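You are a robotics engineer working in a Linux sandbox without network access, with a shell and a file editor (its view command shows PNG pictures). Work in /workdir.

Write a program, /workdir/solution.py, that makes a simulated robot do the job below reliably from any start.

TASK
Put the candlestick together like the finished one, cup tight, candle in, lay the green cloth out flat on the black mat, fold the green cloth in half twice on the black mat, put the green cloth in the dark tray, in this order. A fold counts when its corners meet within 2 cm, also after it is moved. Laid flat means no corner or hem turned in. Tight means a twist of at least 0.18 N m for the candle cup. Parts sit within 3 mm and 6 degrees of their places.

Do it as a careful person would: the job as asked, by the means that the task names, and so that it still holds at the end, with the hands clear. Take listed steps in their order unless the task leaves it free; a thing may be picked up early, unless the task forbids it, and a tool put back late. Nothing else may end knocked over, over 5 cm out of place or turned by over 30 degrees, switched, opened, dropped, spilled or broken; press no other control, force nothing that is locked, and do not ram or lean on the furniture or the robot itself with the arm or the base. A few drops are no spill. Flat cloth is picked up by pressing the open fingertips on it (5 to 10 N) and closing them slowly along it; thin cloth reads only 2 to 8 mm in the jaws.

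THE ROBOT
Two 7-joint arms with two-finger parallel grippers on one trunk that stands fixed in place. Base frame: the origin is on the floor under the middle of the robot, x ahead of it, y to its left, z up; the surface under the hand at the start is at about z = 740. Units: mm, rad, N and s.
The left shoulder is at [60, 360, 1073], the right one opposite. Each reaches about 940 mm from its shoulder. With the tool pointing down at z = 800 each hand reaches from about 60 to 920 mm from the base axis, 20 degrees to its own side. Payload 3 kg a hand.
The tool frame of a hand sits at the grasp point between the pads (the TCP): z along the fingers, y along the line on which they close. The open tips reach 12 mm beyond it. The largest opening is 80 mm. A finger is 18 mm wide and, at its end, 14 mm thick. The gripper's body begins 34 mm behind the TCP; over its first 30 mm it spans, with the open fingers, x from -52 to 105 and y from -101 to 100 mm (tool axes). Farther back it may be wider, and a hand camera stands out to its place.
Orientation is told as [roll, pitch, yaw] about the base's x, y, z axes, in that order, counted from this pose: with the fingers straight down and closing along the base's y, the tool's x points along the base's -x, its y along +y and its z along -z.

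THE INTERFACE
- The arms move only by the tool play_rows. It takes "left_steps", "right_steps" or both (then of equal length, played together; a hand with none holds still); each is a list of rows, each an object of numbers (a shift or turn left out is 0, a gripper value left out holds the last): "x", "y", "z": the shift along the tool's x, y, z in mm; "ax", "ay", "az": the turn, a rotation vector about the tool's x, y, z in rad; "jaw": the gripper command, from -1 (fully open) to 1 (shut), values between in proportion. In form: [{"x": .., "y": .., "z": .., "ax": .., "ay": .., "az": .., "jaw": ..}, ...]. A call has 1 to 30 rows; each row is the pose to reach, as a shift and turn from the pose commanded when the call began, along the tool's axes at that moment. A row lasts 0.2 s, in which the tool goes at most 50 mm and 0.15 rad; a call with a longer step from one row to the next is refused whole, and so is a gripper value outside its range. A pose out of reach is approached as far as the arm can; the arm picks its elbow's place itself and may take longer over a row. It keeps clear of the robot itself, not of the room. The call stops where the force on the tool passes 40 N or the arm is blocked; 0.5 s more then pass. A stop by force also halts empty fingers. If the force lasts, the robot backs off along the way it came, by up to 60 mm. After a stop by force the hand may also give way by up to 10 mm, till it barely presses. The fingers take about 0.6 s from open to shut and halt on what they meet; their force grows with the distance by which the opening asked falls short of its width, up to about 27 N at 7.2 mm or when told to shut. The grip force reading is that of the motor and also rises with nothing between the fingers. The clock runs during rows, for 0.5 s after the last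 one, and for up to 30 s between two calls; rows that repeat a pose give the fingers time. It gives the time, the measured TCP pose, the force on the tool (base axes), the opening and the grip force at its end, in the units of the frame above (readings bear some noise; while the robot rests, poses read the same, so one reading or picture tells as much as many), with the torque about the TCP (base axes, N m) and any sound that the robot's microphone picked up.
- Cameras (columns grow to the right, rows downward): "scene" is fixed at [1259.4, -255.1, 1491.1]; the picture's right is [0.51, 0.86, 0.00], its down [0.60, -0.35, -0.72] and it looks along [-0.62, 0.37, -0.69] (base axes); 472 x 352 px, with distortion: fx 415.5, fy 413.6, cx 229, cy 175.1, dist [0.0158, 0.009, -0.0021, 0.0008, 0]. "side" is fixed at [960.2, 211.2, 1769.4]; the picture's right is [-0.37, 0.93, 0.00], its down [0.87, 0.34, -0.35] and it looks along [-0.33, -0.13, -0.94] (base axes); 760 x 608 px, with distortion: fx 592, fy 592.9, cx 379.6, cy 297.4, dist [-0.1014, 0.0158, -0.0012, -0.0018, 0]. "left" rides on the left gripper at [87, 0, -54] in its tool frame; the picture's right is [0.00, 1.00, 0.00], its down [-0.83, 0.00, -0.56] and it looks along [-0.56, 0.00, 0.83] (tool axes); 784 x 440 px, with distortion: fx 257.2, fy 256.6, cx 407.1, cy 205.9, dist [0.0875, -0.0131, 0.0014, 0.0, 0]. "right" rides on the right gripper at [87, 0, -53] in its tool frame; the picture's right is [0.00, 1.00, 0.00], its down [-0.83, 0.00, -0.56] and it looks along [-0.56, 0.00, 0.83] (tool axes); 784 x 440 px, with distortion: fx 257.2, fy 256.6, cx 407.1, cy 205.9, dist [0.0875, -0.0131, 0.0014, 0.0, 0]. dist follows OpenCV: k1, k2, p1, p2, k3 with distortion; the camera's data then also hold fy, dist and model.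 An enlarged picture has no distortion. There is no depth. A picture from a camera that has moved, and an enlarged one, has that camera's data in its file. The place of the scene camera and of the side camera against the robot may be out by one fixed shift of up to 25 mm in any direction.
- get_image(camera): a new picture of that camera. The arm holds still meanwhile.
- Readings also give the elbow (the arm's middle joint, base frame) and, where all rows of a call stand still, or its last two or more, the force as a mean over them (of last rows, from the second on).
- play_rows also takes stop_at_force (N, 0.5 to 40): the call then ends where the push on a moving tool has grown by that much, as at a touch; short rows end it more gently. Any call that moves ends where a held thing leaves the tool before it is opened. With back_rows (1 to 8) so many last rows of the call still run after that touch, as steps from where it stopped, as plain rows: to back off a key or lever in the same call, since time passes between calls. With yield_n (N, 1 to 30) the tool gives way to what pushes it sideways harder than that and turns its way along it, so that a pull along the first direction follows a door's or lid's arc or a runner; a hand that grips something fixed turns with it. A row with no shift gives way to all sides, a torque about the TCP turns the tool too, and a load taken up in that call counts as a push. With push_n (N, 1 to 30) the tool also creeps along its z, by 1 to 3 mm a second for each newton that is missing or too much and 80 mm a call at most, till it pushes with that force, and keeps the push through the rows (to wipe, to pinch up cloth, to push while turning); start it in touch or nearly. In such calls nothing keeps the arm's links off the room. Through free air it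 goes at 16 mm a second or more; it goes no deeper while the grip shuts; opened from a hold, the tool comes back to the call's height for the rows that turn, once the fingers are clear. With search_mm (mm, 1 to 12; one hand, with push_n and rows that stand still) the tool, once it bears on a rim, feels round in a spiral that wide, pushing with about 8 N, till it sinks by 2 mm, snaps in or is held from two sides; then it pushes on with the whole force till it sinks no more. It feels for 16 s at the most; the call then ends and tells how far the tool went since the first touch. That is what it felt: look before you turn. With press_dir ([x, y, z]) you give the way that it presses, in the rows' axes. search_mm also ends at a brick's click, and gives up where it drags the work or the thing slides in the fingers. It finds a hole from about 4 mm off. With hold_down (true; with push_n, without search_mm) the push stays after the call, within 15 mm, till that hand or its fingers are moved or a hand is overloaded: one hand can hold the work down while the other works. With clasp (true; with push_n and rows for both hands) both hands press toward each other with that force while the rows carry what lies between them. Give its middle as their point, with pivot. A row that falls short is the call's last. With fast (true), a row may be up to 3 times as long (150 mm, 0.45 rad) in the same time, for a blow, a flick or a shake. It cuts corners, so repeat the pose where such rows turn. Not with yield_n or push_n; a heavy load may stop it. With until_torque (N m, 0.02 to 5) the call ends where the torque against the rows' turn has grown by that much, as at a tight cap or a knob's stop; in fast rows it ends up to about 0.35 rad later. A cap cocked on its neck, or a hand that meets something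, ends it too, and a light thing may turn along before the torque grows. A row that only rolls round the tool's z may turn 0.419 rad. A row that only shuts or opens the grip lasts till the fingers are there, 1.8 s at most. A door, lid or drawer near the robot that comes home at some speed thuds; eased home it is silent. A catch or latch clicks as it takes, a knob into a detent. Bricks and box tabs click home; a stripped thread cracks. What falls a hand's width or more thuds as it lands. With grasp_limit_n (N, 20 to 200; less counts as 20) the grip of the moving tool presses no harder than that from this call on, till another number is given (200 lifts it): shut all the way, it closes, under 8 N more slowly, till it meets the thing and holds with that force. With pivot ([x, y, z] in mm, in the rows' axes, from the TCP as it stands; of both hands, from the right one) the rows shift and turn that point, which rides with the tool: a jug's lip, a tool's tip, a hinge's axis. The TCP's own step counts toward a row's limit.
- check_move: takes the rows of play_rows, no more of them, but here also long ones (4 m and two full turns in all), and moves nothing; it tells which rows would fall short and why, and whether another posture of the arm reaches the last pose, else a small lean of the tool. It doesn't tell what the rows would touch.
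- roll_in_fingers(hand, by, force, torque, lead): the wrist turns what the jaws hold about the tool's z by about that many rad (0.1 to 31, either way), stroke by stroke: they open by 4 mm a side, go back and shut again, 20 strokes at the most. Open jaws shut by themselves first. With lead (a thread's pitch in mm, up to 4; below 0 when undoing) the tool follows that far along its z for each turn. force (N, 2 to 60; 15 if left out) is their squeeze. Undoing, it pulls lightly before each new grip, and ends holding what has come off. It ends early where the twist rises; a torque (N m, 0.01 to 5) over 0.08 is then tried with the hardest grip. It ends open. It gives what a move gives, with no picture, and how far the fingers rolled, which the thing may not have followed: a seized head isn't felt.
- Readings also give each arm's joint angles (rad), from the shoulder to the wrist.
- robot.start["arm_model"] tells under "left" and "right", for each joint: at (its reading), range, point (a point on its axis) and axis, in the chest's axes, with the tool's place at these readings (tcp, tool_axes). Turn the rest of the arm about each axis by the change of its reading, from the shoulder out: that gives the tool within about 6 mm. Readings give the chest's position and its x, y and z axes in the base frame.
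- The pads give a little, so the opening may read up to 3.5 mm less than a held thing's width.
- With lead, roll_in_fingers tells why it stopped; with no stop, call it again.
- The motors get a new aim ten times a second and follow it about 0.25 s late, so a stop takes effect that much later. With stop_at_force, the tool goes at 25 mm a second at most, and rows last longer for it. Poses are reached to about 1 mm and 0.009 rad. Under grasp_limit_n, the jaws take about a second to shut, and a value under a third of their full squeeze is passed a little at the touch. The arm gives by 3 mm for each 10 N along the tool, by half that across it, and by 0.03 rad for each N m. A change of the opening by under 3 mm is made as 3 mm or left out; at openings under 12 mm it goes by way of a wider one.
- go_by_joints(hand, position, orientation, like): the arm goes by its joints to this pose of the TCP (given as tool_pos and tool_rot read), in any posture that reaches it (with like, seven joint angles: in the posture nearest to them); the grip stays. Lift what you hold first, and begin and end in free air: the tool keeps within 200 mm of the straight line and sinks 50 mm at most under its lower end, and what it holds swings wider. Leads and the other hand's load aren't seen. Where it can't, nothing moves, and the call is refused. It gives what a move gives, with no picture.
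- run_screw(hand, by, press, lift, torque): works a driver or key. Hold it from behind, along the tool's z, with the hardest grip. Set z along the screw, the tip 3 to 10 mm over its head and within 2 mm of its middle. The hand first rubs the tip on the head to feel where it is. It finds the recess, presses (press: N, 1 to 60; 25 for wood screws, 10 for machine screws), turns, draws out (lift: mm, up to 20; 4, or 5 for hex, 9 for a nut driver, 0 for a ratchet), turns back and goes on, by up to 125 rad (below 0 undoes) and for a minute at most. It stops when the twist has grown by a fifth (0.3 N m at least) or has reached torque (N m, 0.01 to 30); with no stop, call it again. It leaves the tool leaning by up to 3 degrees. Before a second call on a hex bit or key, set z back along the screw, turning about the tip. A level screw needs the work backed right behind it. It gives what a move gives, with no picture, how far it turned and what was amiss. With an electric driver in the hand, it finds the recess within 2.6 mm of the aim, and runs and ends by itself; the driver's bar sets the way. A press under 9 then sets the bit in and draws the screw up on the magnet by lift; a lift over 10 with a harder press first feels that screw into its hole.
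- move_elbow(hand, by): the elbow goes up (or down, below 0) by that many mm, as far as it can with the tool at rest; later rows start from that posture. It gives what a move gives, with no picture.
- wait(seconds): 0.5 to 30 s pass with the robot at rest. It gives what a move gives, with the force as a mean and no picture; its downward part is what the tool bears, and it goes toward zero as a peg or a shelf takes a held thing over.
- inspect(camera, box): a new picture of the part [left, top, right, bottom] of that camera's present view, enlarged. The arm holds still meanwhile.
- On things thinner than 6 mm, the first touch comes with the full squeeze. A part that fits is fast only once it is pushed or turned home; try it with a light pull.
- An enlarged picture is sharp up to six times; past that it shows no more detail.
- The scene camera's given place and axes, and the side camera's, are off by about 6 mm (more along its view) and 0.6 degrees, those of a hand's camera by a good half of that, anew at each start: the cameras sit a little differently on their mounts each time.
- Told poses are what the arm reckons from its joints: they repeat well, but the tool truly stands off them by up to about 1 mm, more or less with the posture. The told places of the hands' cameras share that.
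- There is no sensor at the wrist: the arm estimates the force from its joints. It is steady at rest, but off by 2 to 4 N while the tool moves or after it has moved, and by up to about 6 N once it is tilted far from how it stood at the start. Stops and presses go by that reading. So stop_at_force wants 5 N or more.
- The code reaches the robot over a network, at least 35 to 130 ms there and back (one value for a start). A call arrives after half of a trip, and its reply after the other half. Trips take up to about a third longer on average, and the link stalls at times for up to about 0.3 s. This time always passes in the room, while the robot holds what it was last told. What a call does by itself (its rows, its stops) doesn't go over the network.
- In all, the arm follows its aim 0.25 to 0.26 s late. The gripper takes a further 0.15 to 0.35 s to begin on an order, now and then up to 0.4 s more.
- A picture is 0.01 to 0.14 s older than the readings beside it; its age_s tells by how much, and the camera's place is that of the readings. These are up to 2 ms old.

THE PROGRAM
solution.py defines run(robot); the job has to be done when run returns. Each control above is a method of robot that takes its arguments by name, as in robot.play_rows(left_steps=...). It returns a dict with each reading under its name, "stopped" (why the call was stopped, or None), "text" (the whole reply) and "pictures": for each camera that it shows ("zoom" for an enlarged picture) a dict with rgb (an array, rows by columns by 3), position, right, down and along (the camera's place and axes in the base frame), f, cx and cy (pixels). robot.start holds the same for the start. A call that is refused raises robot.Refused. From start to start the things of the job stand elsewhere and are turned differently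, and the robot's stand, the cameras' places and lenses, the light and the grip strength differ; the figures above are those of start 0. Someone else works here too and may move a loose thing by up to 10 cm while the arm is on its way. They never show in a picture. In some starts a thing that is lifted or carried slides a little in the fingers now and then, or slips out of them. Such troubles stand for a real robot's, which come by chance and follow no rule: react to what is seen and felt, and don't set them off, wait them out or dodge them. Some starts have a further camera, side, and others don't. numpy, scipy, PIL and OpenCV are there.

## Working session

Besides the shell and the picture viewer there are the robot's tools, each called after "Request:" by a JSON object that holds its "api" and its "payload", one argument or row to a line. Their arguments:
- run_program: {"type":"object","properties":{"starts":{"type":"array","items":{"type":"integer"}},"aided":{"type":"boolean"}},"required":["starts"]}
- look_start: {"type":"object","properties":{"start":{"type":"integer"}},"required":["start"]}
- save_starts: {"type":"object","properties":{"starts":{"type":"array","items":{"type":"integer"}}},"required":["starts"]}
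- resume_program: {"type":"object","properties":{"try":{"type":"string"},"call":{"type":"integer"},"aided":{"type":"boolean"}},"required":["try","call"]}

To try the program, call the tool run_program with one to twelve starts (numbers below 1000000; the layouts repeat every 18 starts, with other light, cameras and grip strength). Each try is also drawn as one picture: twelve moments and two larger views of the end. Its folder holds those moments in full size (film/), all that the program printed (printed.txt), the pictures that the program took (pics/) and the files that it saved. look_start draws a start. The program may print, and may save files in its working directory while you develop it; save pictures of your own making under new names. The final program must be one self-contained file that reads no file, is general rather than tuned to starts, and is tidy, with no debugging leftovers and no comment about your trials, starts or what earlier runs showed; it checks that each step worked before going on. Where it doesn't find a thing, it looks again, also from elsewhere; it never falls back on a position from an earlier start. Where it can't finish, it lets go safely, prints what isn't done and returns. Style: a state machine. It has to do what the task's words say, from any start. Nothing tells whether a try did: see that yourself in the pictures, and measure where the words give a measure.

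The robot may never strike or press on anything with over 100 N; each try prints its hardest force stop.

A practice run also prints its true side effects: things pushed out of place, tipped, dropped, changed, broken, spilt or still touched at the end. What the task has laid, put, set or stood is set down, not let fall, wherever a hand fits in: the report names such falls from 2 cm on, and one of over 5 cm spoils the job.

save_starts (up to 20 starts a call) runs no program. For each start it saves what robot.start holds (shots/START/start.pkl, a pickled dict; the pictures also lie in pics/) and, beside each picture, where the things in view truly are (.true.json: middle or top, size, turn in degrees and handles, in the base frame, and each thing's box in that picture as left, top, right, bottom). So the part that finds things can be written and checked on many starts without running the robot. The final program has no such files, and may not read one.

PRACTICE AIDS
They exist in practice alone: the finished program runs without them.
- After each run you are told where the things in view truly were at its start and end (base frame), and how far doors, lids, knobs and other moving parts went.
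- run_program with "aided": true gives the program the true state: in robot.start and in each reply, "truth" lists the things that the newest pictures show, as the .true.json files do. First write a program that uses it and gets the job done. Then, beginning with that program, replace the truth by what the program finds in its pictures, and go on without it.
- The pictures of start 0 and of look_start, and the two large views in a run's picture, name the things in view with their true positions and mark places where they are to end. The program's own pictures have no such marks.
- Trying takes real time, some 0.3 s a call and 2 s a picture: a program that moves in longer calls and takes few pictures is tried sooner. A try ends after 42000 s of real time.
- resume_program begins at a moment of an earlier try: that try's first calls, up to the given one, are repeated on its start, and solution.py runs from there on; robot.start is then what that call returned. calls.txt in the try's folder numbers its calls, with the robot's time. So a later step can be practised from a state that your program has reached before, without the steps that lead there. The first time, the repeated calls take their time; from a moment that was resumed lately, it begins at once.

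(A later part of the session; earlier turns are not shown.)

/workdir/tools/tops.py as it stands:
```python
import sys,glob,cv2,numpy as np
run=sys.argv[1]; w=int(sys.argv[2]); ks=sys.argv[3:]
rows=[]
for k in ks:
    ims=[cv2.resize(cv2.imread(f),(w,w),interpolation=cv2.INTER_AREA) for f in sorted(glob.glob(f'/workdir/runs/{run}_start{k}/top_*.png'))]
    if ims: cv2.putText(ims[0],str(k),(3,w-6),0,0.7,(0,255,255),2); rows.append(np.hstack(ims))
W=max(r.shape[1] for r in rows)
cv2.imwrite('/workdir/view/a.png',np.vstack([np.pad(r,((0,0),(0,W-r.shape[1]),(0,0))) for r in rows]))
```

Request:
{"api": "run_program", "payload": {
  "starts": [0,1,2,3,4,5,6,7,8,9,10,11],
  "aided": true
}}

```text
start 0: the program ran to its end; ended at 262 s after 132 calls; force stops 0; side effects: none; picture: runs/011_start0/film.png
truly, at the start (base frame, mm): candlestick foot middle [786.0, -171.0, 810.0], turned -88.0 degrees; brass ball middle [637.0, -140.0, 753.0], turned -65.0 degrees; brass stem middle [710.0, -231.0, 765.0], turned -103.0 degrees; brass collar middle [877.0, -162.0, 748.0], turned -92.0 degrees; drip pan middle [631.0, -229.0, 748.0], turned -99.0 degrees; red candle middle [869.0, -250.0, 790.0], turned -60.0 degrees; candle cup middle [701.0, -284.0, 758.0], turned 167.0 degrees; green cloth middle [759.0, 109.0, 764.0], its own corners [[753.0, 122.0, 743.0], [726.0, 14.0, 744.0], [723.0, 123.0, 762.0], [767.0, 234.0, 743.0]], 20% lying open; black mat top [760.0, 90.0, 742.0], turned -90.0 degrees; dark tray top [755.0, 400.0, 745.0], turned -90.0 degrees; mallet rest middle [700.0, -382.0, 768.0], turned -90.0 degrees; mallet rest middle [700.0, -438.0, 768.0], turned -90.0 degrees; gong post middle [850.0, -382.0, 857.0], turned -90.0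 degrees; red crest middle [772.0, -410.0, 771.0], turned -90.0 degrees; gong post middle [850.0, -438.0, 857.0], turned -90.0 degrees; drilled parts block middle [775.0, -410.0, 751.0], turned -90.0 degrees
truly, at the end (base frame, mm): candlestick foot middle [612.0, -345.0, 810.0], turned -86.0 degrees; brass ball middle [637.0, -140.0, 753.0], turned -65.0 degrees; brass stem middle [710.0, -231.0, 765.0], turned -103.0 degrees; brass collar middle [877.0, -162.0, 748.0], turned -92.0 degrees; drip pan middle [631.0, -229.0, 748.0], turned -99.0 degrees; red candle middle [869.0, -250.0, 790.0], turned -60.0 degrees; candle cup middle [701.0, -284.0, 758.0], turned 167.0 degrees; green cloth middle [749.0, 405.0, 753.0], its own corners [[820.0, 334.0, 746.0], [802.0, 332.0, 746.0], [807.0, 337.0, 763.0], [793.0, 334.0, 749.0]], 25% lying open; black mat top [760.0, 90.0, 742.0], turned -90.0 degrees; dark tray top [755.0, 400.0, 745.0], turned -90.0 degrees; dark tray middle [755.0, 400.0, 752.0], turned -90.0 degrees; mallet rest middle [700.0, -382.0, 768.0], turned -90.0 degrees; mallet rest middle [700.0, -438.0, 768.0], turned -90.0 degrees; folded blue t-shirt middle [728.0, 657.0, 771.0], turned -89.0 degrees; red crest middle [772.0, -410.0, 771.0], turned -90.0 degrees; gong post middle [850.0, -382.0, 857.0], turned -90.0 degrees

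start 1: the program ran to its end; ended at 371 s after 177 calls; force stops 0; side effects: none; picture: runs/011_start1/film.png
truly, at the start (base frame, mm): candlestick foot middle [778.0, -172.0, 810.0], turned -103.0 degrees; brass ball middle [650.0, -143.0, 753.0], turned -101.0 degrees; brass stem middle [687.0, -214.0, 765.0], turned -78.0 degrees; brass collar middle [905.0, -156.0, 748.0], turned -72.0 degrees; drip pan middle [618.0, -211.0, 748.0], turned -103.0 degrees; red candle middle [770.0, -260.0, 790.0], turned -84.0 degrees; candle cup middle [784.0, -311.0, 758.0], turned -156.0 degrees; green cloth middle [759.0, 109.0, 764.0], its own corners [[753.0, 122.0, 743.0], [726.0, 15.0, 744.0], [723.0, 123.0, 762.0], [767.0, 234.0, 743.0]], 20% lying open; black mat top [760.0, 90.0, 742.0], turned -90.0 degrees; dark tray top [755.0, 400.0, 745.0], turned -90.0 degrees; mallet rest middle [700.0, -382.0, 768.0], turned -90.0 degrees; gong post middle [850.0, -382.0, 857.0], turned -90.0 degrees; mallet rest middle [700.0, -438.0, 768.0], turned -90.0 degrees; red crest middle [772.0, -410.0, 771.0], turned -90.0 degrees; gong post middle [850.0, -438.0, 857.0], turned -90.0 degrees; drilled parts block middle [775.0, -410.0, 751.0], turned -90.0 degrees
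truly, at the end (base frame, mm): candlestick foot middle [611.0, -346.0, 810.0], turned -103.0 degrees; brass ball middle [650.0, -143.0, 753.0], turned -101.0 degrees; brass stem middle [687.0, -214.0, 765.0], turned -78.0 degrees; brass collar middle [905.0, -156.0, 748.0], turned -72.0 degrees; drip pan middle [618.0, -211.0, 748.0], turned -103.0 degrees; red candle middle [770.0, -260.0, 790.0], turned -84.0 degrees; candle cup middle [784.0, -311.0, 758.0], turned -156.0 degrees; green cloth middle [753.0, 411.0, 753.0], its own corners [[673.0, 362.0, 747.0], [742.0, 403.0, 746.0], [681.0, 343.0, 754.0], [695.0, 341.0, 758.0]], 25% lying open; black mat top [760.0, 90.0, 742.0], turned -90.0 degrees; dark tray top [755.0, 400.0, 745.0], turned -90.0 degrees; dark tray middle [755.0, 400.0, 752.0], turned -90.0 degrees; mallet rest middle [700.0, -382.0, 768.0], turned -90.0 degrees; mallet rest middle [700.0, -438.0, 768.0], turned -90.0 degrees; folded blue t-shirt middle [728.0, 657.0, 771.0], turned -89.0 degrees; red crest middle [772.0, -410.0, 771.0], turned -90.0 degrees; gong post middle [850.0, -382.0, 857.0], turned -90.0 degrees

start 2: the program ran to its end; ended at 452 s after 222 calls; force stops 0; side effects: none; picture: runs/011_start2/film.png
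truly, at the start (base frame, mm): candlestick foot middle [761.0, -153.0, 810.0], turned -91.0 degrees; brass ball middle [630.0, -135.0, 753.0], turned -76.0 degrees; brass stem middle [751.0, -245.0, 765.0], turned -60.0 degrees; brass collar middle [903.0, -138.0, 748.0], turned -90.0 degrees; drip pan middle [645.0, -265.0, 748.0], turned -109.0 degrees; red candle middle [841.0, -257.0, 790.0], turned -95.0 degrees; candle cup middle [920.0, -277.0, 758.0], turned -178.0 degrees; green cloth middle [759.0, 109.0, 764.0], its own corners [[753.0, 122.0, 743.0], [726.0, 14.0, 744.0], [723.0, 123.0, 762.0], [767.0, 234.0, 743.0]], 20% lying open; black mat top [760.0, 90.0, 742.0], turned -90.0 degrees; dark tray top [755.0, 400.0, 745.0], turned -90.0 degrees; gong post middle [850.0, -382.0, 857.0], turned -90.0 degrees; mallet rest middle [700.0, -382.0, 768.0], turned -90.0 degrees; gong post middle [850.0, -438.0, 857.0], turned -90.0 degrees; dark tray middle [755.0, 400.0, 752.0], turned -90.0 degrees; red crest middle [772.0, -410.0, 771.0], turned -90.0 degrees; mallet rest middle [700.0, -438.0, 768.0], turned -90.0 degrees
truly, at the end (base frame, mm): candlestick foot middle [611.0, -346.0, 810.0], turned -91.0 degrees; brass ball middle [630.0, -135.0, 753.0], turned -76.0 degrees; brass stem middle [751.0, -245.0, 765.0], turned -60.0 degrees; brass collar middle [903.0, -138.0, 748.0], turned -90.0 degrees; drip pan middle [645.0, -265.0, 748.0], turned -109.0 degrees; red candle middle [841.0, -257.0, 790.0], turned -95.0 degrees; candle cup middle [920.0, -277.0, 758.0], turned -178.0 degrees; green cloth middle [799.0, 115.0, 748.0], its own corners [[853.0, -67.0, 748.0], [686.0, 36.0, 743.0], [740.0, 286.0, 760.0], [786.0, 198.0, 767.0]],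 63% lying open; black mat top [760.0, 90.0, 742.0], turned -90.0 degrees; dark tray top [755.0, 400.0, 745.0], turned -90.0 degrees; dark tray middle [755.0, 400.0, 752.0], turned -90.0 degrees; folded blue t-shirt middle [728.0, 657.0, 771.0], turned -89.0 degrees; folded blue t-shirt middle [727.0, 660.0, 750.0], turned -91.0 degrees

start 3: the program ran to its end; ended at 369 s after 176 calls; force stops 0; side effects: none; picture: runs/011_start3/film.png
truly, at the start (base frame, mm): candlestick foot middle [750.0, -54.0, 810.0], turned -89.0 degrees; brass ball middle [649.0, -52.0, 753.0], turned -109.0 degrees; brass stem middle [724.0, -203.0, 765.0], turned -60.0 degrees; brass collar middle [846.0, -50.0, 748.0], turned -106.0 degrees; drip pan middle [632.0, -159.0, 748.0], turned -112.0 degrees; red candle middle [894.0, -57.0, 790.0], turned -68.0 degrees; candle cup middle [754.0, -148.0, 758.0], turned -166.0 degrees; green cloth middle [759.0, 209.0, 764.0], its own corners [[753.0, 222.0, 743.0], [726.0, 114.0, 744.0], [723.0, 223.0, 762.0], [767.0, 334.0, 743.0]], 20% lying open; black mat top [760.0, 190.0, 742.0], turned -90.0 degrees; dark tray top [755.0, 500.0, 745.0], turned -90.0 degrees; gong post middle [850.0, -282.0, 857.0], turned -90.0 degrees; mallet rest middle [700.0, -282.0, 768.0], turned -90.0 degrees; gong post middle [850.0, -338.0, 857.0], turned -90.0 degrees; red crest middle [772.0, -310.0, 771.0], turned -90.0 degrees; mallet rest middle [700.0, -338.0, 768.0], turned -90.0 degrees; dark tray middle [755.0, 500.0, 752.0], turned -90.0 degrees
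truly, at the end (base frame, mm): candlestick foot middle [611.0, -246.0, 810.0], turned -89.0 degrees; brass ball middle [649.0, -52.0, 753.0], turned -109.0 degrees; brass stem middle [724.0, -203.0, 765.0], turned -60.0 degrees; brass collar middle [846.0, -50.0, 748.0], turned -106.0 degrees; drip pan middle [632.0, -159.0, 748.0], turned -112.0 degrees; red candle middle [894.0, -57.0, 790.0], turned -68.0 degrees; candle cup middle [754.0, -148.0, 758.0], turned -166.0 degrees; green cloth middle [769.0, 500.0, 754.0], its own corners [[719.0, 427.0, 763.0], [705.0, 444.0, 748.0], [702.0, 444.0, 746.0], [731.0, 450.0, 747.0]], 24% lying open; black mat top [760.0, 190.0, 742.0], turned -90.0 degrees; dark tray top [755.0, 500.0, 745.0], turned -90.0 degrees; dark tray middle [755.0, 500.0, 752.0], turned -90.0 degrees; mallet rest middle [700.0, -282.0, 768.0], turned -90.0 degrees; mallet rest middle [700.0, -338.0, 768.0], turned -90.0 degrees; folded blue t-shirt middle [728.0, 757.0, 771.0], turned -89.0 degrees; red crest middle [772.0, -310.0, 771.0], turned -90.0 degrees; gong post middle [850.0, -282.0, 857.0], turned -90.0 degrees

start 4: the program ran to its end; ended at 481 s after 236 calls; force stops 0; side effects: none; picture: runs/011_start4/film.png
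truly, at the start (base frame, mm): candlestick foot middle [802.0, -175.0, 810.0], turned -93.0 degrees; brass ball middle [597.0, -134.0, 753.0], turned -108.0 degrees; brass stem middle [730.0, -310.0, 765.0], turned -113.0 degrees; brass collar middle [882.0, -125.0, 748.0], turned -80.0 degrees; drip pan middle [675.0, -161.0, 748.0], turned -59.0 degrees; red candle middle [907.0, -193.0, 790.0], turned -119.0 degrees; candle cup middle [805.0, -271.0, 758.0], turned -169.0 degrees; green cloth middle [759.0, 109.0, 764.0], its own corners [[753.0, 122.0, 743.0], [726.0, 14.0, 744.0], [723.0, 123.0, 762.0], [767.0, 234.0, 743.0]], 20% lying open; black mat top [760.0, 90.0, 742.0], turned -90.0 degrees; dark tray top [755.0, 400.0, 745.0], turned -90.0 degrees; dark tray middle [755.0, 400.0, 752.0], turned -90.0 degrees; mallet rest middle [700.0, -382.0, 768.0], turned -90.0 degrees; mallet rest middle [700.0, -438.0, 768.0], turned -90.0 degrees; gong post middle [850.0, -382.0, 857.0], turned -90.0 degrees; red crest middle [772.0, -410.0, 771.0], turned -90.0 degrees; gong post middle [850.0, -438.0, 857.0], turned -90.0 degrees
truly, at the end (base frame, mm): candlestick foot middle [612.0, -346.0, 810.0], turned -95.0 degrees; brass ball middle [597.0, -134.0, 753.0], turned -108.0 degrees; brass stem middle [730.0, -310.0, 765.0], turned -113.0 degrees; brass collar middle [882.0, -125.0, 748.0], turned -80.0 degrees; drip pan middle [675.0, -161.0, 748.0], turned -59.0 degrees; red candle middle [907.0, -193.0, 790.0], turned -119.0 degrees; candle cup middle [805.0, -271.0, 758.0], turned -169.0 degrees; green cloth middle [832.0, 102.0, 750.0], its own corners [[834.0, 21.0, 743.0], [885.0, -67.0, 743.0], [730.0, 158.0, 744.0], [825.0, 243.0, 745.0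]], 42% lying open; black mat top [760.0, 90.0, 742.0], turned -90.0 degrees; dark tray top [749.0, 410.0, 745.0], turned -89.0 degrees; dark tray middle [749.0, 410.0, 752.0], turned -89.0 degrees; folded blue t-shirt middle [728.0, 657.0, 771.0], turned -89.0 degrees; folded blue t-shirt middle [727.0, 660.0, 750.0], turned -91.0 degrees

start 5: the program ran to its end; ended at 305 s after 159 calls; force stops 0; side effects: none; picture: runs/011_start5/film.png
truly, at the start (base frame, mm): candlestick foot middle [792.0, -161.0, 810.0], turned -88.0 degrees; brass ball middle [597.0, -129.0, 753.0], turned -91.0 degrees; brass stem middle [744.0, -265.0, 765.0], turned -63.0 degrees; brass collar middle [886.0, -165.0, 748.0], turned -97.0 degrees; drip pan middle [641.0, -238.0, 748.0], turned -123.0 degrees; red candle middle [935.0, -218.0, 790.0], turned -104.0 degrees; candle cup middle [819.0, -266.0, 758.0], turned -153.0 degrees; green cloth middle [759.0, 109.0, 764.0], its own corners [[753.0, 122.0, 743.0], [726.0, 14.0, 744.0], [723.0, 123.0, 762.0], [767.0, 234.0, 743.0]], 20% lying open; black mat top [760.0, 90.0, 742.0], turned -90.0 degrees; dark tray top [755.0, 400.0, 745.0], turned -90.0 degrees; mallet rest middle [700.0, -382.0, 768.0], turned -90.0 degrees; gong post middle [850.0, -382.0, 857.0], turned -90.0 degrees; mallet rest middle [700.0, -438.0, 768.0], turned -90.0 degrees; red crest middle [772.0, -410.0, 771.0], turned -90.0 degrees; gong post middle [850.0, -438.0, 857.0], turned -90.0 degrees; drilled parts block middle [775.0, -410.0, 751.0], turned -90.0 degrees
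truly, at the end (base frame, mm): candlestick foot middle [611.0, -346.0, 810.0], turned -88.0 degrees; brass ball middle [597.0, -129.0, 753.0], turned -91.0 degrees; brass stem middle [744.0, -265.0, 765.0], turned -63.0 degrees; brass collar middle [886.0, -165.0, 748.0], turned -97.0 degrees; drip pan middle [641.0, -238.0, 748.0], turned -123.0 degrees; red candle middle [935.0, -218.0, 790.0], turned -104.0 degrees; candle cup middle [819.0, -266.0, 758.0], turned -153.0 degrees; green cloth middle [757.0, 424.0, 751.0], its own corners [[677.0, 373.0, 750.0], [701.0, 360.0, 746.0], [699.0, 340.0, 751.0], [688.0, 367.0, 746.0]], 28% lying open; black mat top [760.0, 90.0, 742.0], turned -90.0 degrees; dark tray top [755.0, 400.0, 745.0], turned -90.0 degrees; dark tray middle [755.0, 400.0, 752.0], turned -90.0 degrees; mallet rest middle [700.0, -382.0, 768.0], turned -90.0 degrees; mallet rest middle [700.0, -438.0, 768.0], turned -90.0 degrees; folded blue t-shirt middle [728.0, 657.0, 771.0], turned -89.0 degrees; red crest middle [772.0, -410.0, 771.0], turned -90.0 degrees; gong post middle [850.0, -382.0, 857.0], turned -90.0 degrees

start 6: the program ran to its end; ended at 474 s after 223 calls; force stops 0; side effects: none; picture: runs/011_start6/film.png
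truly, at the start (base frame, mm): candlestick foot middle [776.0, -167.0, 810.0], turned -98.0 degrees; brass ball middle [605.0, -139.0, 753.0], turned -121.0 degrees; brass stem middle [718.0, -300.0, 765.0], turned -96.0 degrees; brass collar middle [921.0, -166.0, 748.0], turned -104.0 degrees; drip pan middle [635.0, -209.0, 748.0], turned -96.0 degrees; red candle middle [770.0, -255.0, 790.0], turned -113.0 degrees; candle cup middle [700.0, -254.0, 758.0], turned -177.0 degrees; green cloth middle [759.0, 109.0, 764.0], its own corners [[753.0, 122.0, 743.0], [726.0, 14.0, 744.0], [723.0, 123.0, 762.0], [767.0, 234.0, 743.0]], 20% lying open; black mat top [760.0, 90.0, 742.0], turned -90.0 degrees; dark tray top [755.0, 400.0, 745.0], turned -90.0 degrees; mallet rest middle [700.0, -382.0, 768.0], turned -90.0 degrees; mallet rest middle [700.0, -438.0, 768.0], turned -90.0 degrees; red crest middle [772.0, -410.0, 771.0], turned -90.0 degrees; gong post middle [850.0, -382.0, 857.0], turned -90.0 degrees; drilled parts block middle [775.0, -410.0, 751.0], turned -90.0 degrees; gong post middle [850.0, -438.0, 857.0], turned -90.0 degrees
truly, at the end (base frame, mm): candlestick foot middle [612.0, -345.0, 810.0], turned -99.0 degrees; brass ball middle [605.0, -139.0, 753.0], turned -121.0 degrees; brass stem middle [718.0, -300.0, 765.0], turned -96.0 degrees; brass collar middle [921.0, -166.0, 748.0], turned -104.0 degrees; drip pan middle [635.0, -209.0, 748.0], turned -96.0 degrees; red candle middle [770.0, -255.0, 790.0], turned -113.0 degrees; candle cup middle [700.0, -254.0, 758.0], turned -177.0 degrees; green cloth middle [705.0, 95.0, 746.0], its own corners [[781.0, 229.0, 758.0], [772.0, 226.0, 743.0], [758.0, -60.0, 743.0], [731.0, -50.0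, 760.0]], 51% lying open; black mat top [760.0, 90.0, 742.0], turned -90.0 degrees; dark tray top [755.0, 400.0, 745.0], turned -90.0 degrees; dark tray middle [755.0, 400.0, 752.0], turned -90.0 degrees; folded blue t-shirt middle [728.0, 657.0, 771.0], turned -89.0 degrees; folded blue t-shirt middle [727.0, 660.0, 750.0], turned -91.0 degrees

start 7: the program ran to its end; ended at 436 s after 207 calls; force stops 0; side effects: none; picture: runs/011_start7/film.png
truly, at the start (base frame, mm): candlestick foot middle [788.0, -171.0, 810.0], turned -104.0 degrees; brass ball middle [604.0, -146.0, 753.0], turned -73.0 degrees; brass stem middle [658.0, -173.0, 765.0], turned -86.0 degrees; brass collar middle [881.0, -145.0, 748.0], turned -109.0 degrees; drip pan middle [611.0, -259.0, 748.0], turned -108.0 degrees; red candle middle [929.0, -175.0, 790.0], turned -50.0 degrees; candle cup middle [768.0, -292.0, 758.0], turned -173.0 degrees; green cloth middle [759.0, 109.0, 764.0], its own corners [[753.0, 122.0, 743.0], [726.0, 14.0, 744.0], [723.0, 123.0, 762.0], [767.0, 234.0, 743.0]], 20% lying open; black mat top [760.0, 90.0, 742.0], turned -90.0 degrees; dark tray top [755.0, 400.0, 745.0], turned -90.0 degrees; mallet rest middle [700.0, -382.0, 768.0], turned -90.0 degrees; gong post middle [850.0, -382.0, 857.0], turned -90.0 degrees; mallet rest middle [700.0, -438.0, 768.0], turned -90.0 degrees; red crest middle [772.0, -410.0, 771.0], turned -90.0 degrees; gong post middle [850.0, -438.0, 857.0], turned -90.0 degrees; drilled parts block middle [775.0, -410.0, 751.0], turned -90.0 degrees
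truly, at the end (base frame, mm): candlestick foot middle [731.0, -215.0, 810.0], turned -104.0 degrees; brass ball middle [604.0, -146.0, 753.0], turned -73.0 degrees; brass stem middle [658.0, -173.0, 765.0], turned -86.0 degrees; brass collar middle [881.0, -145.0, 748.0], turned -109.0 degrees; drip pan middle [611.0, -259.0, 748.0], turned -108.0 degrees; red candle middle [929.0, -175.0, 790.0], turned -50.0 degrees; candle cup middle [768.0, -292.0, 758.0], turned -173.0 degrees; green cloth middle [754.0, 404.0, 754.0], its own corners [[741.0, 354.0, 746.0], [725.0, 350.0, 758.0], [704.0, 312.0, 754.0], [728.0, 345.0, 747.0]], 24% lying open; black mat top [760.0, 90.0, 742.0], turned -90.0 degrees; dark tray top [754.0, 401.0, 745.0], turned -90.0 degrees; dark tray middle [754.0, 401.0, 752.0], turned -90.0 degrees; mallet rest middle [700.0, -382.0, 768.0], turned -90.0 degrees; mallet rest middle [700.0, -438.0, 768.0], turned -90.0 degrees; folded blue t-shirt middle [728.0, 657.0, 771.0], turned -89.0 degrees; red crest middle [772.0, -410.0, 771.0], turned -90.0 degrees; gong post middle [850.0, -382.0, 857.0], turned -90.0 degrees

start 8: the program ran to its end; ended at 441 s after 224 calls; force stops 0; side effects: none; picture: runs/011_start8/film.png
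truly, at the start (base frame, mm): candlestick foot middle [783.0, -178.0, 810.0], turned -88.0 degrees; brass ball middle [670.0, -135.0, 753.0], turned -76.0 degrees; brass stem middle [682.0, -235.0, 765.0], turned -89.0 degrees; brass collar middle [867.0, -145.0, 748.0], turned -85.0 degrees; drip pan middle [607.0, -235.0, 748.0], turned -105.0 degrees; red candle middle [861.0, -258.0, 790.0], turned -101.0 degrees; candle cup middle [692.0, -297.0, 758.0], turned -163.0 degrees; green cloth middle [759.0, 109.0, 764.0], its own corners [[753.0, 122.0, 743.0], [726.0, 14.0, 744.0], [723.0, 123.0, 762.0], [767.0, 234.0, 743.0]], 20% lying open; black mat top [760.0, 90.0, 742.0], turned -90.0 degrees; dark tray top [755.0, 400.0, 745.0], turned -90.0 degrees; mallet rest middle [700.0, -382.0, 768.0], turned -90.0 degrees; gong post middle [850.0, -382.0, 857.0], turned -90.0 degrees; mallet rest middle [700.0, -438.0, 768.0], turned -90.0 degrees; gong post middle [850.0, -438.0, 857.0], turned -90.0 degrees; red crest middle [772.0, -410.0, 771.0], turned -90.0 degrees; dark tray middle [755.0, 400.0, 752.0], turned -90.0 degrees
truly, at the end (base frame, mm): candlestick foot middle [611.0, -346.0, 810.0], turned -86.0 degrees; brass ball middle [670.0, -135.0, 753.0], turned -76.0 degrees; brass stem middle [682.0, -235.0, 765.0], turned -89.0 degrees; brass collar middle [867.0, -145.0, 748.0], turned -85.0 degrees; drip pan middle [607.0, -235.0, 748.0], turned -105.0 degrees; red candle middle [861.0, -258.0, 790.0], turned -101.0 degrees; candle cup middle [692.0, -297.0, 758.0], turned -163.0 degrees; green cloth middle [751.0, 70.0, 744.0], its own corners [[894.0, -52.0, 771.0], [655.0, -61.0, 752.0], [594.0, 203.0, 746.0], [848.0, 212.0, 754.0]],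 89% lying open; black mat top [760.0, 90.0, 742.0], turned -90.0 degrees; dark tray top [755.0, 400.0, 745.0], turned -90.0 degrees; dark tray middle [755.0, 400.0, 752.0], turned -90.0 degrees; folded blue t-shirt middle [728.0, 657.0, 771.0], turned -89.0 degrees; folded blue t-shirt middle [727.0, 660.0, 750.0], turned -91.0 degrees

start 9: the program ran to its end; ended at 472 s after 220 calls; force stops 0; side effects: none; picture: runs/011_start9/film.png
truly, at the start (base frame, mm): candlestick foot middle [794.0, -161.0, 810.0], turned -96.0 degrees; brass ball middle [637.0, -141.0, 753.0], turned -94.0 degrees; brass stem middle [701.0, -277.0, 765.0], turned -103.0 degrees; brass collar middle [916.0, -132.0, 748.0], turned -125.0 degrees; drip pan middle [655.0, -218.0, 748.0], turned -83.0 degrees; red candle middle [854.0, -245.0, 790.0], turned -60.0 degrees; candle cup middle [791.0, -249.0, 758.0], turned 146.0 degrees; green cloth middle [759.0, 109.0, 764.0], its own corners [[753.0, 122.0, 743.0], [726.0, 14.0, 744.0], [723.0, 123.0, 762.0], [767.0, 234.0, 743.0]], 20% lying open; black mat top [760.0, 90.0, 742.0], turned -90.0 degrees; dark tray top [755.0, 400.0, 745.0], turned -90.0 degrees; mallet rest middle [700.0, -382.0, 768.0], turned -90.0 degrees; mallet rest middle [700.0, -438.0, 768.0], turned -90.0 degrees; gong post middle [850.0, -382.0, 857.0], turned -90.0 degrees; red crest middle [772.0, -410.0, 771.0], turned -90.0 degrees; gong post middle [850.0, -438.0, 857.0], turned -90.0 degrees; drilled parts block middle [775.0, -410.0, 751.0], turned -90.0 degrees
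truly, at the end (base frame, mm): candlestick foot middle [611.0, -345.0, 810.0], turned -98.0 degrees; brass ball middle [637.0, -141.0, 753.0], turned -94.0 degrees; brass stem middle [701.0, -277.0, 765.0], turned -103.0 degrees; brass collar middle [916.0, -132.0, 748.0], turned -125.0 degrees; drip pan middle [655.0, -218.0, 748.0], turned -83.0 degrees; red candle middle [854.0, -245.0, 790.0], turned -60.0 degrees; candle cup middle [791.0, -249.0, 758.0], turned 146.0 degrees; green cloth middle [788.0, 161.0, 752.0], its own corners [[696.0, 99.0, 744.0], [754.0, 58.0, 743.0], [693.0, 172.0, 743.0], [846.0, 209.0, 758.0]], 37% lying open; black mat top [760.0, 90.0, 742.0], turned -90.0 degrees; dark tray top [755.0, 400.0, 745.0], turned -90.0 degrees; dark tray middle [755.0, 400.0, 752.0], turned -90.0 degrees; folded blue t-shirt middle [728.0, 657.0, 771.0], turned -89.0 degrees; folded blue t-shirt middle [727.0, 660.0, 750.0], turned -91.0 degrees

start 10: the program ran to its end; ended at 362 s after 187 calls; force stops 0; side effects: none; picture: runs/011_start10/film.png
truly, at the start (base frame, mm): candlestick foot middle [795.0, -171.0, 810.0], turned -98.0 degrees; brass ball middle [695.0, -153.0, 753.0], turned -121.0 degrees; brass stem middle [716.0, -269.0, 765.0], turned -54.0 degrees; brass collar middle [907.0, -149.0, 748.0], turned -98.0 degrees; drip pan middle [631.0, -262.0, 748.0], turned -104.0 degrees; red candle middle [909.0, -249.0, 790.0], turned -89.0 degrees; candle cup middle [810.0, -291.0, 758.0], turned 163.0 degrees; green cloth middle [759.0, 109.0, 764.0], its own corners [[753.0, 122.0, 743.0], [726.0, 15.0, 744.0], [723.0, 123.0, 762.0], [767.0, 234.0, 743.0]], 20% lying open; black mat top [760.0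, 90.0, 742.0], turned -90.0 degrees; dark tray top [755.0, 400.0, 745.0], turned -90.0 degrees; brass finial middle [655.0, -815.0, 759.0], turned 180.0 degrees; gong beam middle [686.0, -625.0, 749.0], turned -90.0 degrees; dark tray middle [755.0, 400.0, 752.0], turned -90.0 degrees
truly, at the end (base frame, mm): candlestick foot middle [612.0, -345.0, 810.0], turned -99.0 degrees; brass ball middle [695.0, -153.0, 753.0], turned -121.0 degrees; brass stem middle [716.0, -269.0, 765.0], turned -54.0 degrees; brass collar middle [907.0, -149.0, 748.0], turned -98.0 degrees; drip pan middle [631.0, -262.0, 748.0], turned -104.0 degrees; red candle middle [909.0, -249.0, 790.0], turned -89.0 degrees; candle cup middle [810.0, -291.0, 758.0], turned 163.0 degrees; green cloth middle [757.0, 440.0, 759.0], its own corners [[845.0, 485.0, 748.0], [767.0, 470.0, 760.0], [735.0, 367.0, 746.0], [852.0, 339.0, 763.0]], 28% lying open; black mat top [760.0, 90.0, 742.0], turned -90.0 degrees; dark tray top [755.0, 413.0, 745.0], turned -90.0 degrees; dark tray middle [755.0, 413.0, 752.0], turned -90.0 degrees; mallet rest middle [700.0, -382.0, 768.0], turned -90.0 degrees; mallet rest middle [700.0, -438.0, 768.0], turned -90.0 degrees; folded blue t-shirt middle [728.0, 657.0, 771.0], turned -89.0 degrees; red crest middle [772.0, -410.0, 771.0], turned -90.0 degrees; gong post middle [850.0, -382.0, 857.0], turned -90.0 degrees

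start 11: the program ran to its end; ended at 443 s after 223 calls; force stops 0; side effects: none; picture: runs/011_start11/film.png
truly, at the start (base frame, mm): candlestick foot middle [790.0, -166.0, 810.0], turned -101.0 degrees; brass ball middle [588.0, -130.0, 753.0], turned -102.0 degrees; brass stem middle [677.0, -268.0, 765.0], turned -57.0 degrees; brass collar middle [921.0, -164.0, 748.0], turned -98.0 degrees; drip pan middle [601.0, -223.0, 748.0], turned -75.0 degrees; red candle middle [821.0, -280.0, 790.0], turned -84.0 degrees; candle cup middle [684.0, -201.0, 758.0], turned -141.0 degrees; green cloth middle [759.0, 109.0, 764.0], its own corners [[753.0, 122.0, 743.0], [726.0, 14.0, 744.0], [723.0, 123.0, 762.0], [767.0, 234.0, 743.0]], 20% lying open; black mat top [760.0, 90.0, 742.0], turned -90.0 degrees; dark tray top [755.0, 400.0, 745.0], turned -90.0 degrees; brass finial middle [655.0, -815.0, 759.0], turned 180.0 degrees; brass finial middle [655.0, -880.0, 759.0], turned 180.0 degrees; gong beam middle [686.0, -625.0, 749.0], turned -90.0 degrees; mallet stand middle [745.0, -850.0, 752.0], turned -90.0 degrees; small mallet middle [745.0, -850.0, 764.0], turned -90.0 degrees; dark tray middle [755.0, 400.0, 752.0], turned -90.0 degrees
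truly, at the end (base frame, mm): candlestick foot middle [613.0, -345.0, 810.0], turned -101.0 degrees; brass ball middle [588.0, -130.0, 753.0], turned -102.0 degrees; brass stem middle [677.0, -268.0, 765.0], turned -57.0 degrees; brass collar middle [921.0, -164.0, 748.0], turned -98.0 degrees; drip pan middle [601.0, -223.0, 748.0], turned -75.0 degrees; red candle middle [821.0, -280.0, 790.0], turned -84.0 degrees; candle cup middle [684.0, -201.0, 758.0], turned -141.0 degrees; green cloth middle [767.0, 87.0, 747.0], its own corners [[670.0, 241.0, 743.0], [817.0, 215.0, 756.0], [847.0, -72.0, 747.0], [675.0, 2.0, 747.0]], 74% lying open; black mat top [760.0, 90.0, 742.0], turned -90.0 degrees; dark tray top [755.0, 400.0, 745.0], turned -90.0 degrees; dark tray middle [755.0, 400.0, 752.0], turned -90.0 degrees; folded blue t-shirt middle [728.0, 657.0, 771.0], turned -89.0 degrees; folded blue t-shirt middle [727.0, 660.0, 750.0], turned -91.0 degrees
```

```bash
cd /workdir; python tools/tops.py 011 165 0 1 2 3 4 5; cp view/a.png view/b.png; python tools/tops.py 011 165 6 7 8 9 10 11; for k in 0 1 2 3 4 5 6 7 8 9 10 11; do echo "== $k $(grep '^V' runs/011_start$k/log.txt) $(grep -c '> pinch' runs/011_start$k/log.txt) pinches: $(grep SETBACK runs/011_start$k/log.txt | sort | uniq -c | tr -s ' ' | tr '\n' ';')"; done
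```

```text
== 0 V over 1 44.0 200.0 6 pinches: 
== 1 V drape 1 38.0 200.0 8 pinches: 
== 2 V over 2 44.0 20.0 11 pinches:  1 SETBACK the fingers closed on nothing;
== 3 V drape 2 44.0 200.0 8 pinches: 
== 4 V over 1 38.0 200.0 11 pinches: 
== 5 V drape 1 44.0 20.0 7 pinches: 
== 6 V over 2 44.0 200.0 11 pinches: 
== 7 V drape 2 38.0 200.0 10 pinches:  1 SETBACK the cloth slipped out of the fingers;
== 8 V over 1 44.0 20.0 11 pinches: 
== 9 V drape 1 44.0 200.0 11 pinches: 
== 10 V over 2 38.0 200.0 9 pinches:  1 SETBACK the cloth is not in view;
== 11 V drape 2 44.0 20.0 11 pinches: 
```

View /workdir/view/b.png

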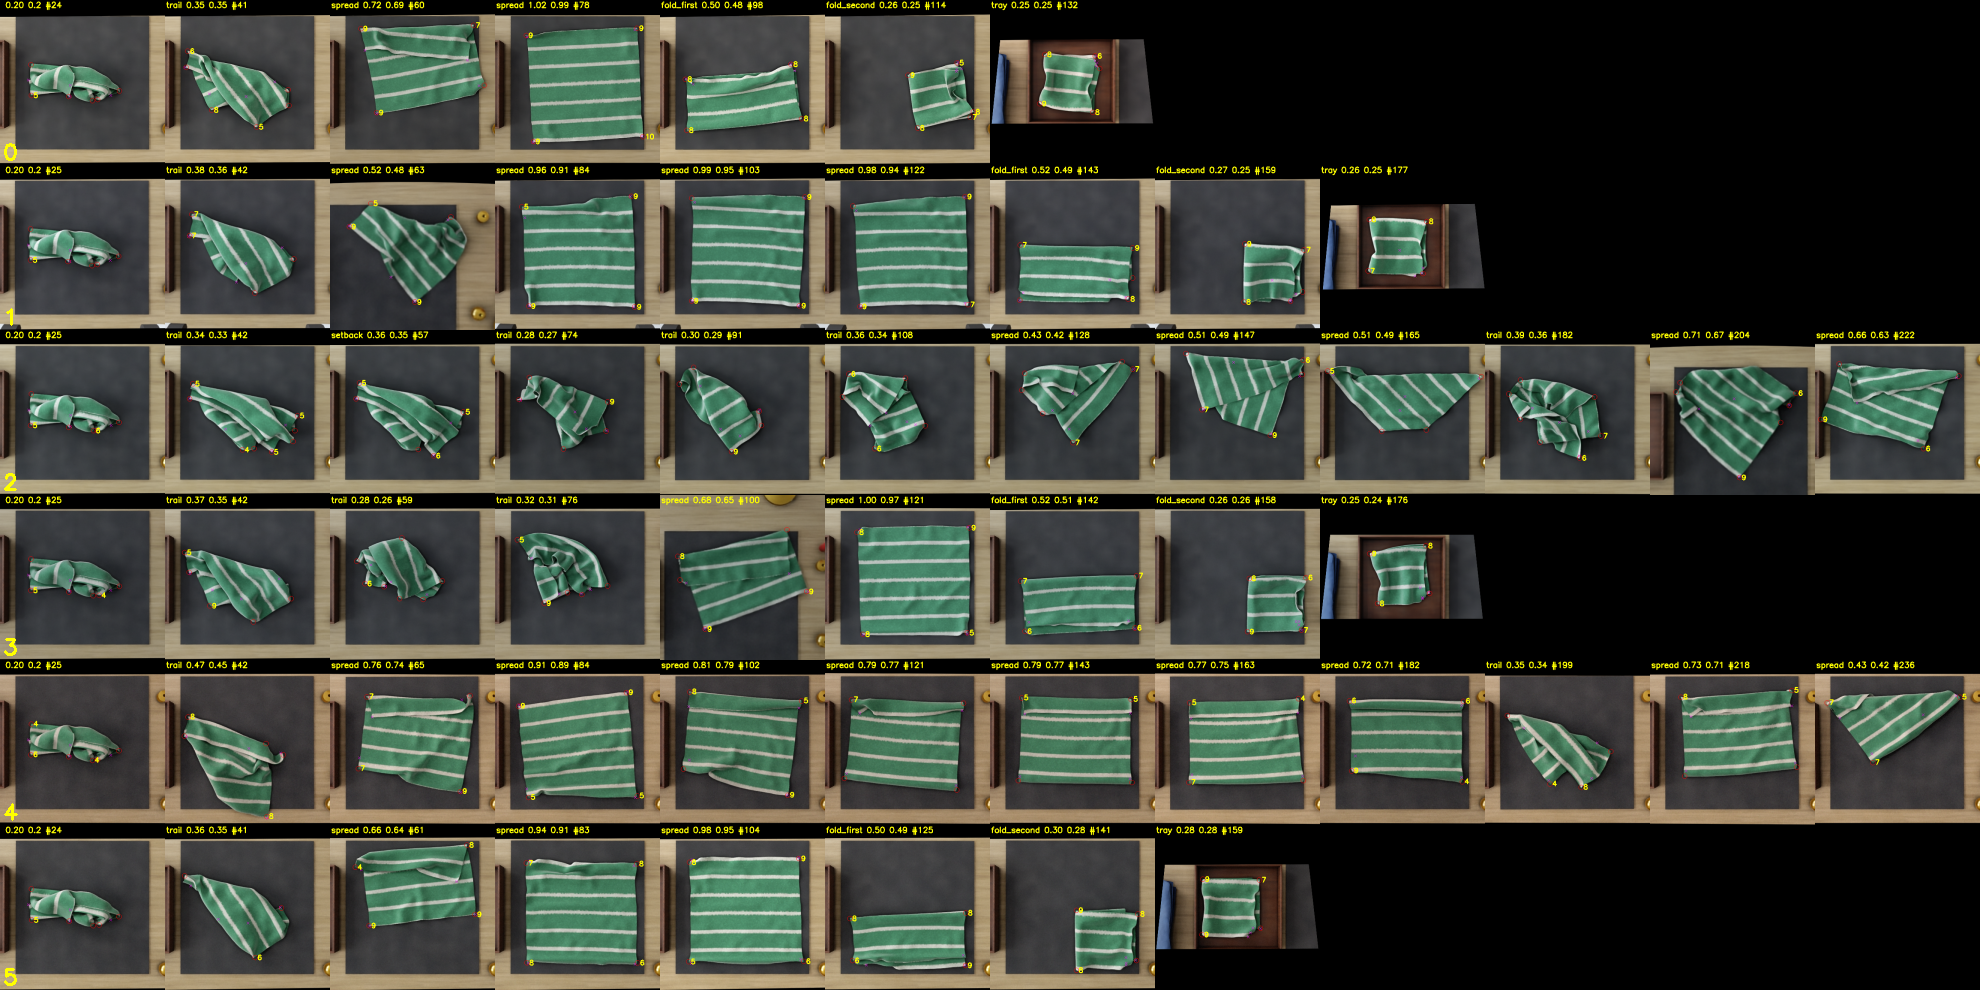

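View /workdir/view/a.png

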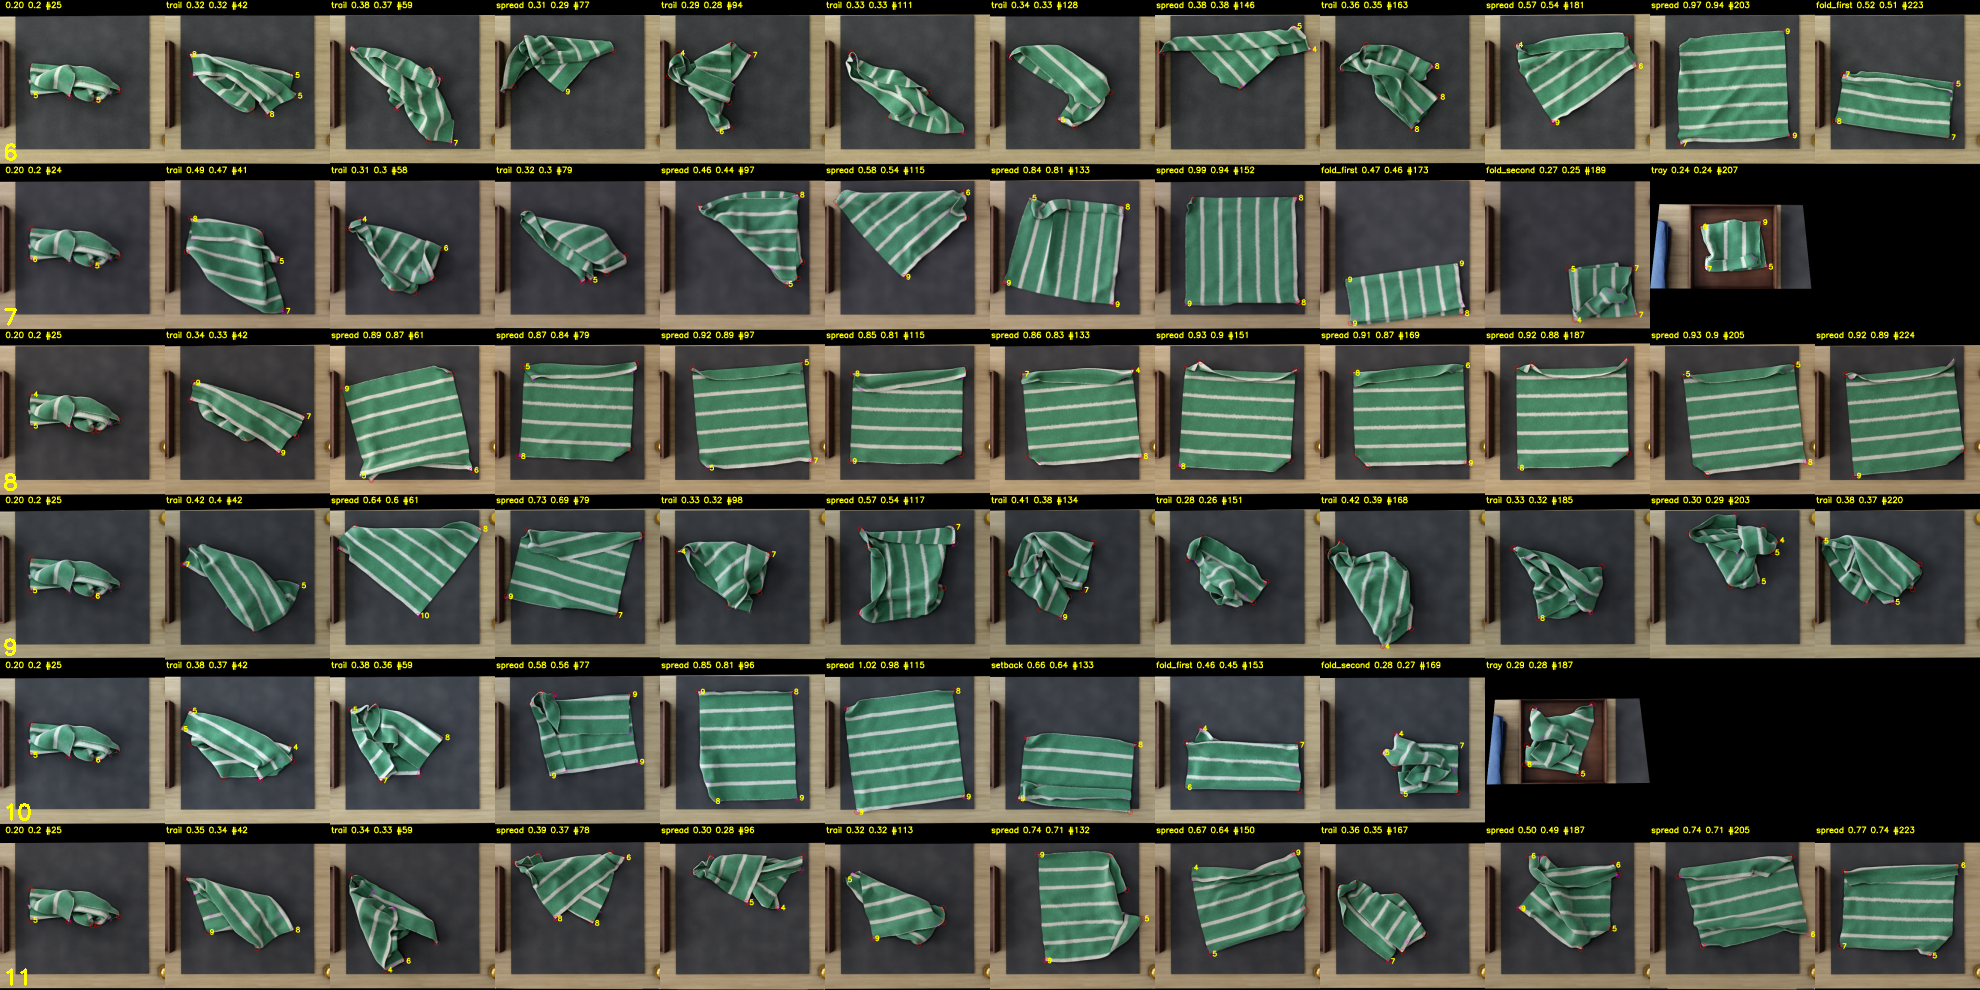

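```bash
cd /workdir; for k in 0 1 3 5 6 7 10; do echo "== $k"; grep -v '^  #' runs/011_start$k/log.txt | grep -v '^> ' | awk '/^fold_first|^corner/{f=1} {b[NR]=$0} f&&!p{print b[NR-2]; print b[NR-1]; p=1} f{print}' | sed 's/array//g; s/\.0\b//g; s/, /,/g; s/  */ /g' | cut -c1-230; done
```

```text
== 0
spread area 1.02 truth [[617,-83,751],[901,-64,759],[882,224,758],[601,208,743]] 0.99
pinched {'left': (2.3,([618.1,194. ]),([1.,0.]),-1.5),'right': (3.1,([630.5,-70.6]),([1. ,0.1]),1.6)}
corner ('left',([780. ,222.8])) [774. 231.8] [[625,-68,868],[774,-53,759],[762,236,757],[623,197,849]] [623.9 208.7 855.8]
corner ('right',([780. ,-67.1])) [788. -45.1] [[624,-68,868],[774,-53,759],[762,236,757],[623,197,849]] [624. -53.1 855.6]
fold_first area 0.5 truth [[810,-39,751],[792,-50,753],[770,240,751],[756,221,756]] 0.48
pinched {'left': (4.9,([695.2,220.8]),([ 0.1,-1. ]),0.1)}
fold_second area 0.26 truth [[814,-45,743],[797,-55,744],[790,-41,765],[796,-42,748]] 0.25
pinched {'left': (3.4,([711.2, 57.7]),([ 0.2,-1. ]),0.2)}
tray area 0.25 truth [[820,334,746],[802,332,746],[807,337,763],[793,334,749]] 0.25
== 1
spread area 0.98 truth [[612,-64,762],[895,-63,746],[859,226,743],[602,215,745]] 0.94
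pinched {'left': (2.5,([617.3,202.6]),([1. ,0.1]),-1.5),'right': (2.2,([617. ,-58.3]),([ 1. ,-0.1]),1.5)}
corner ('left',([610.1,220.3])) [613.1 226.3] [[761,-53,882],[666,-13,744],[613,226,744],[760,214,856]] [761.2 206.2 869.8]
corner ('right',([610.1,-65.6])) None [[761,-53,882],[666,-13,744],[613,226,744],[760,214,856]] [761.2 -51.6 869.5]
fold_first area 0.52 truth [[628,-52,763],[674,-10,743],[619,230,744],[640,221,745]] 0.49
pinched {'left': (3.9,([692. ,217.8]),([-0.,-1.]),-0)}
fold_second area 0.27 truth [[617,-52,745],[673,-3,743],[622,-53,747],[637,-66,756]] 0.25
pinched {'left': (5.3,([694. , 53.8]),([-0.,-1.]),-0)}
tray area 0.26 truth [[673,362,747],[742,403,746],[681,343,754],[695,341,758]] 0.25
== 3
spread area 1 truth [[608,308,743],[888,316,743],[895,28,748],[610,30,743]] 0.97
pinched {'left': (3.1,([622.9,293.7]),([1.,0.]),-1.5),'right': (3.1,([627.6, 44.5]),([1. ,0.1]),1.6)}
corner ('left',([610.6,314.6])) None [[761,313,850],[616,306,754],[627,23,743],[761,51,859]] [761.8 300.5 863.7]
corner ('right',([610.6, 40.3])) [626.6 24.3] [[761,313,850],[616,306,754],[627,23,743],[761,51,860]] [761.6 54.3 863.8]
fold_first area 0.52 truth [[641,306,745],[615,306,754],[624,23,743],[645,40,746]] 0.51
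pinched {'left': (6.5,([681.3,304.1]),([ 0.1,-1. ]),0.1)}
fold_second area 0.26 truth [[643,25,771],[634,26,762],[620,18,743],[643,33,744]] 0.26
pinched {'left': (3.4,([690.9,141.5]),([-0.,-1.]),-0)}
tray area 0.25 truth [[719,427,763],[705,444,748],[702,444,746],[731,450,747]] 0.24
== 5
spread area 0.98 truth [[892,-61,743],[621,-66,743],[610,226,745],[887,224,743]] 0.95
pinched {'left': (2.5,([632.2,217.9]),([1.,0.]),-1.6),'right': (2.5,([630.6,-59.1]),([ 1.,-0.]),1.6)}
corner ('left',([610. ,228.6])) [632. 227.6] [[607,-59,748],[761,-66,851],[760,220,860],[624,209,746]] [760.9 214.6 863.7]
corner ('right',([610. ,-73.4])) [603. -56.4] [[607,-59,748],[761,-66,851],[760,220,860],[624,209,746]] [761. -59.5 863.9]
fold_first area 0.5 truth [[605,-64,748],[632,-59,745],[614,226,753],[606,199,747]] 0.49
pinched {'left': (4,([664.8,217.5]),([ 0.,-1.]),0)}
fold_second area 0.3 truth [[611,-54,748],[626,-53,744],[619,-79,748],[606,-53,743]] 0.28
pinched {'left': (5.8,([674.3, 59.2]),([ 0.,-1.]),0)}
tray area 0.28 truth [[677,373,750],[701,360,746],[699,340,751],[688,367,746]] 0.28
== 6
spread area 0.97 truth [[599,224,756],[839,219,743],[897,-47,743],[621,-59,743]] 0.94
pinched {'left': (3.3,([615.4,216.2]),([1. ,0.1]),-1.5),'right': (2.6,([631.6,-49.3]),([1.,0.]),1.6)}
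corner ('left',([779.7,223.4])) [754.7 231.4] [[623,217,860],[739,226,743],[785,-53,743],[622,-64,840]] [623.6 209.1 855.7]
corner ('right',([779.7,-67.6])) [784.7 -51.6] [[623,217,860],[739,226,743],[785,-53,743],[622,-64,841]] [623.5 -53.6 855.5]
fold_first area 0.52 truth [[781,229,758],[772,226,743],[758,-60,743],[731,-50,760]] 0.51
== 7
spread area 0.99 truth [[890,-65,752],[874,207,757],[608,227,743],[612,-69,743]] 0.94
pinched {'left': (3,([619.9,214.5]),([ 1.,-0.]),-1.6),'right': (3,([625.6,-59.5]),([1. ,0.1]),1.7)}
corner ('left',([609.9,227.9])) [582.9 210.9] [[615,-67,743],[614,208,755],[760,225,856],[761,-66,856]] [760.6 213.7 869.8]
corner ('right',([609.9,-71.2])) [579.9 -62.2] [[615,-67,743],[614,208,755],[760,225,856],[761,-66,856]] [760.8 -57.3 869.7]
fold_first area 0.47 truth [[612,-68,743],[569,207,750],[573,223,755],[608,-68,747]] 0.46
pinched {'left': (5.9,([616.4,219.5]),([ 0.1,-1. ]),0.1)}
fold_second area 0.27 truth [[613,-57,743],[643,-21,754],[592,-81,773],[610,-57,745]] 0.25
pinched {'left': (3.3,([635.6, 60.3]),([ 0.1,-1. ]),0.1)}
tray area 0.24 truth [[741,354,746],[725,350,758],[704,312,754],[728,345,747]] 0.24
== 10
setback area 0.66 truth [[614,218,759],[773,212,743],[753,-75,759],[611,-56,758]] 0.64
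pinched {'left': (2.8,([619.7,217.5]),([ 1.,-0.]),-1.6),'right': (2.9,([588.8,-51.3]),([ 1. ,-0.1]),1.5)}
corner ('left',([781.6,225.6])) None [[626,204,863],[671,218,743],[667,-70,759],[641,-60,783]] [625.6 211.9 861.5]
corner ('right',([781.6,-69.9])) None [[626,204,863],[671,218,743],[667,-70,759],[646,-60,785]] [625.5 -55.9 861.6]
fold_first area 0.46 truth [[797,187,755],[687,220,743],[683,-72,757],[695,-66,743]] 0.45
pinched {'left': (2,([702.1,208.9]),([-0.,-1.]),-0)}
fold_second area 0.28 truth [[784,105,743],[708,45,761],[684,-51,747],[691,-47,743]] 0.27
pinched {'left': (3.8,([697.7, 73.2]),([-0.,-1.]),-0)}
tray area 0.29 truth [[845,485,748],[767,470,760],[735,367,746],[852,339,763]] 0.28
```

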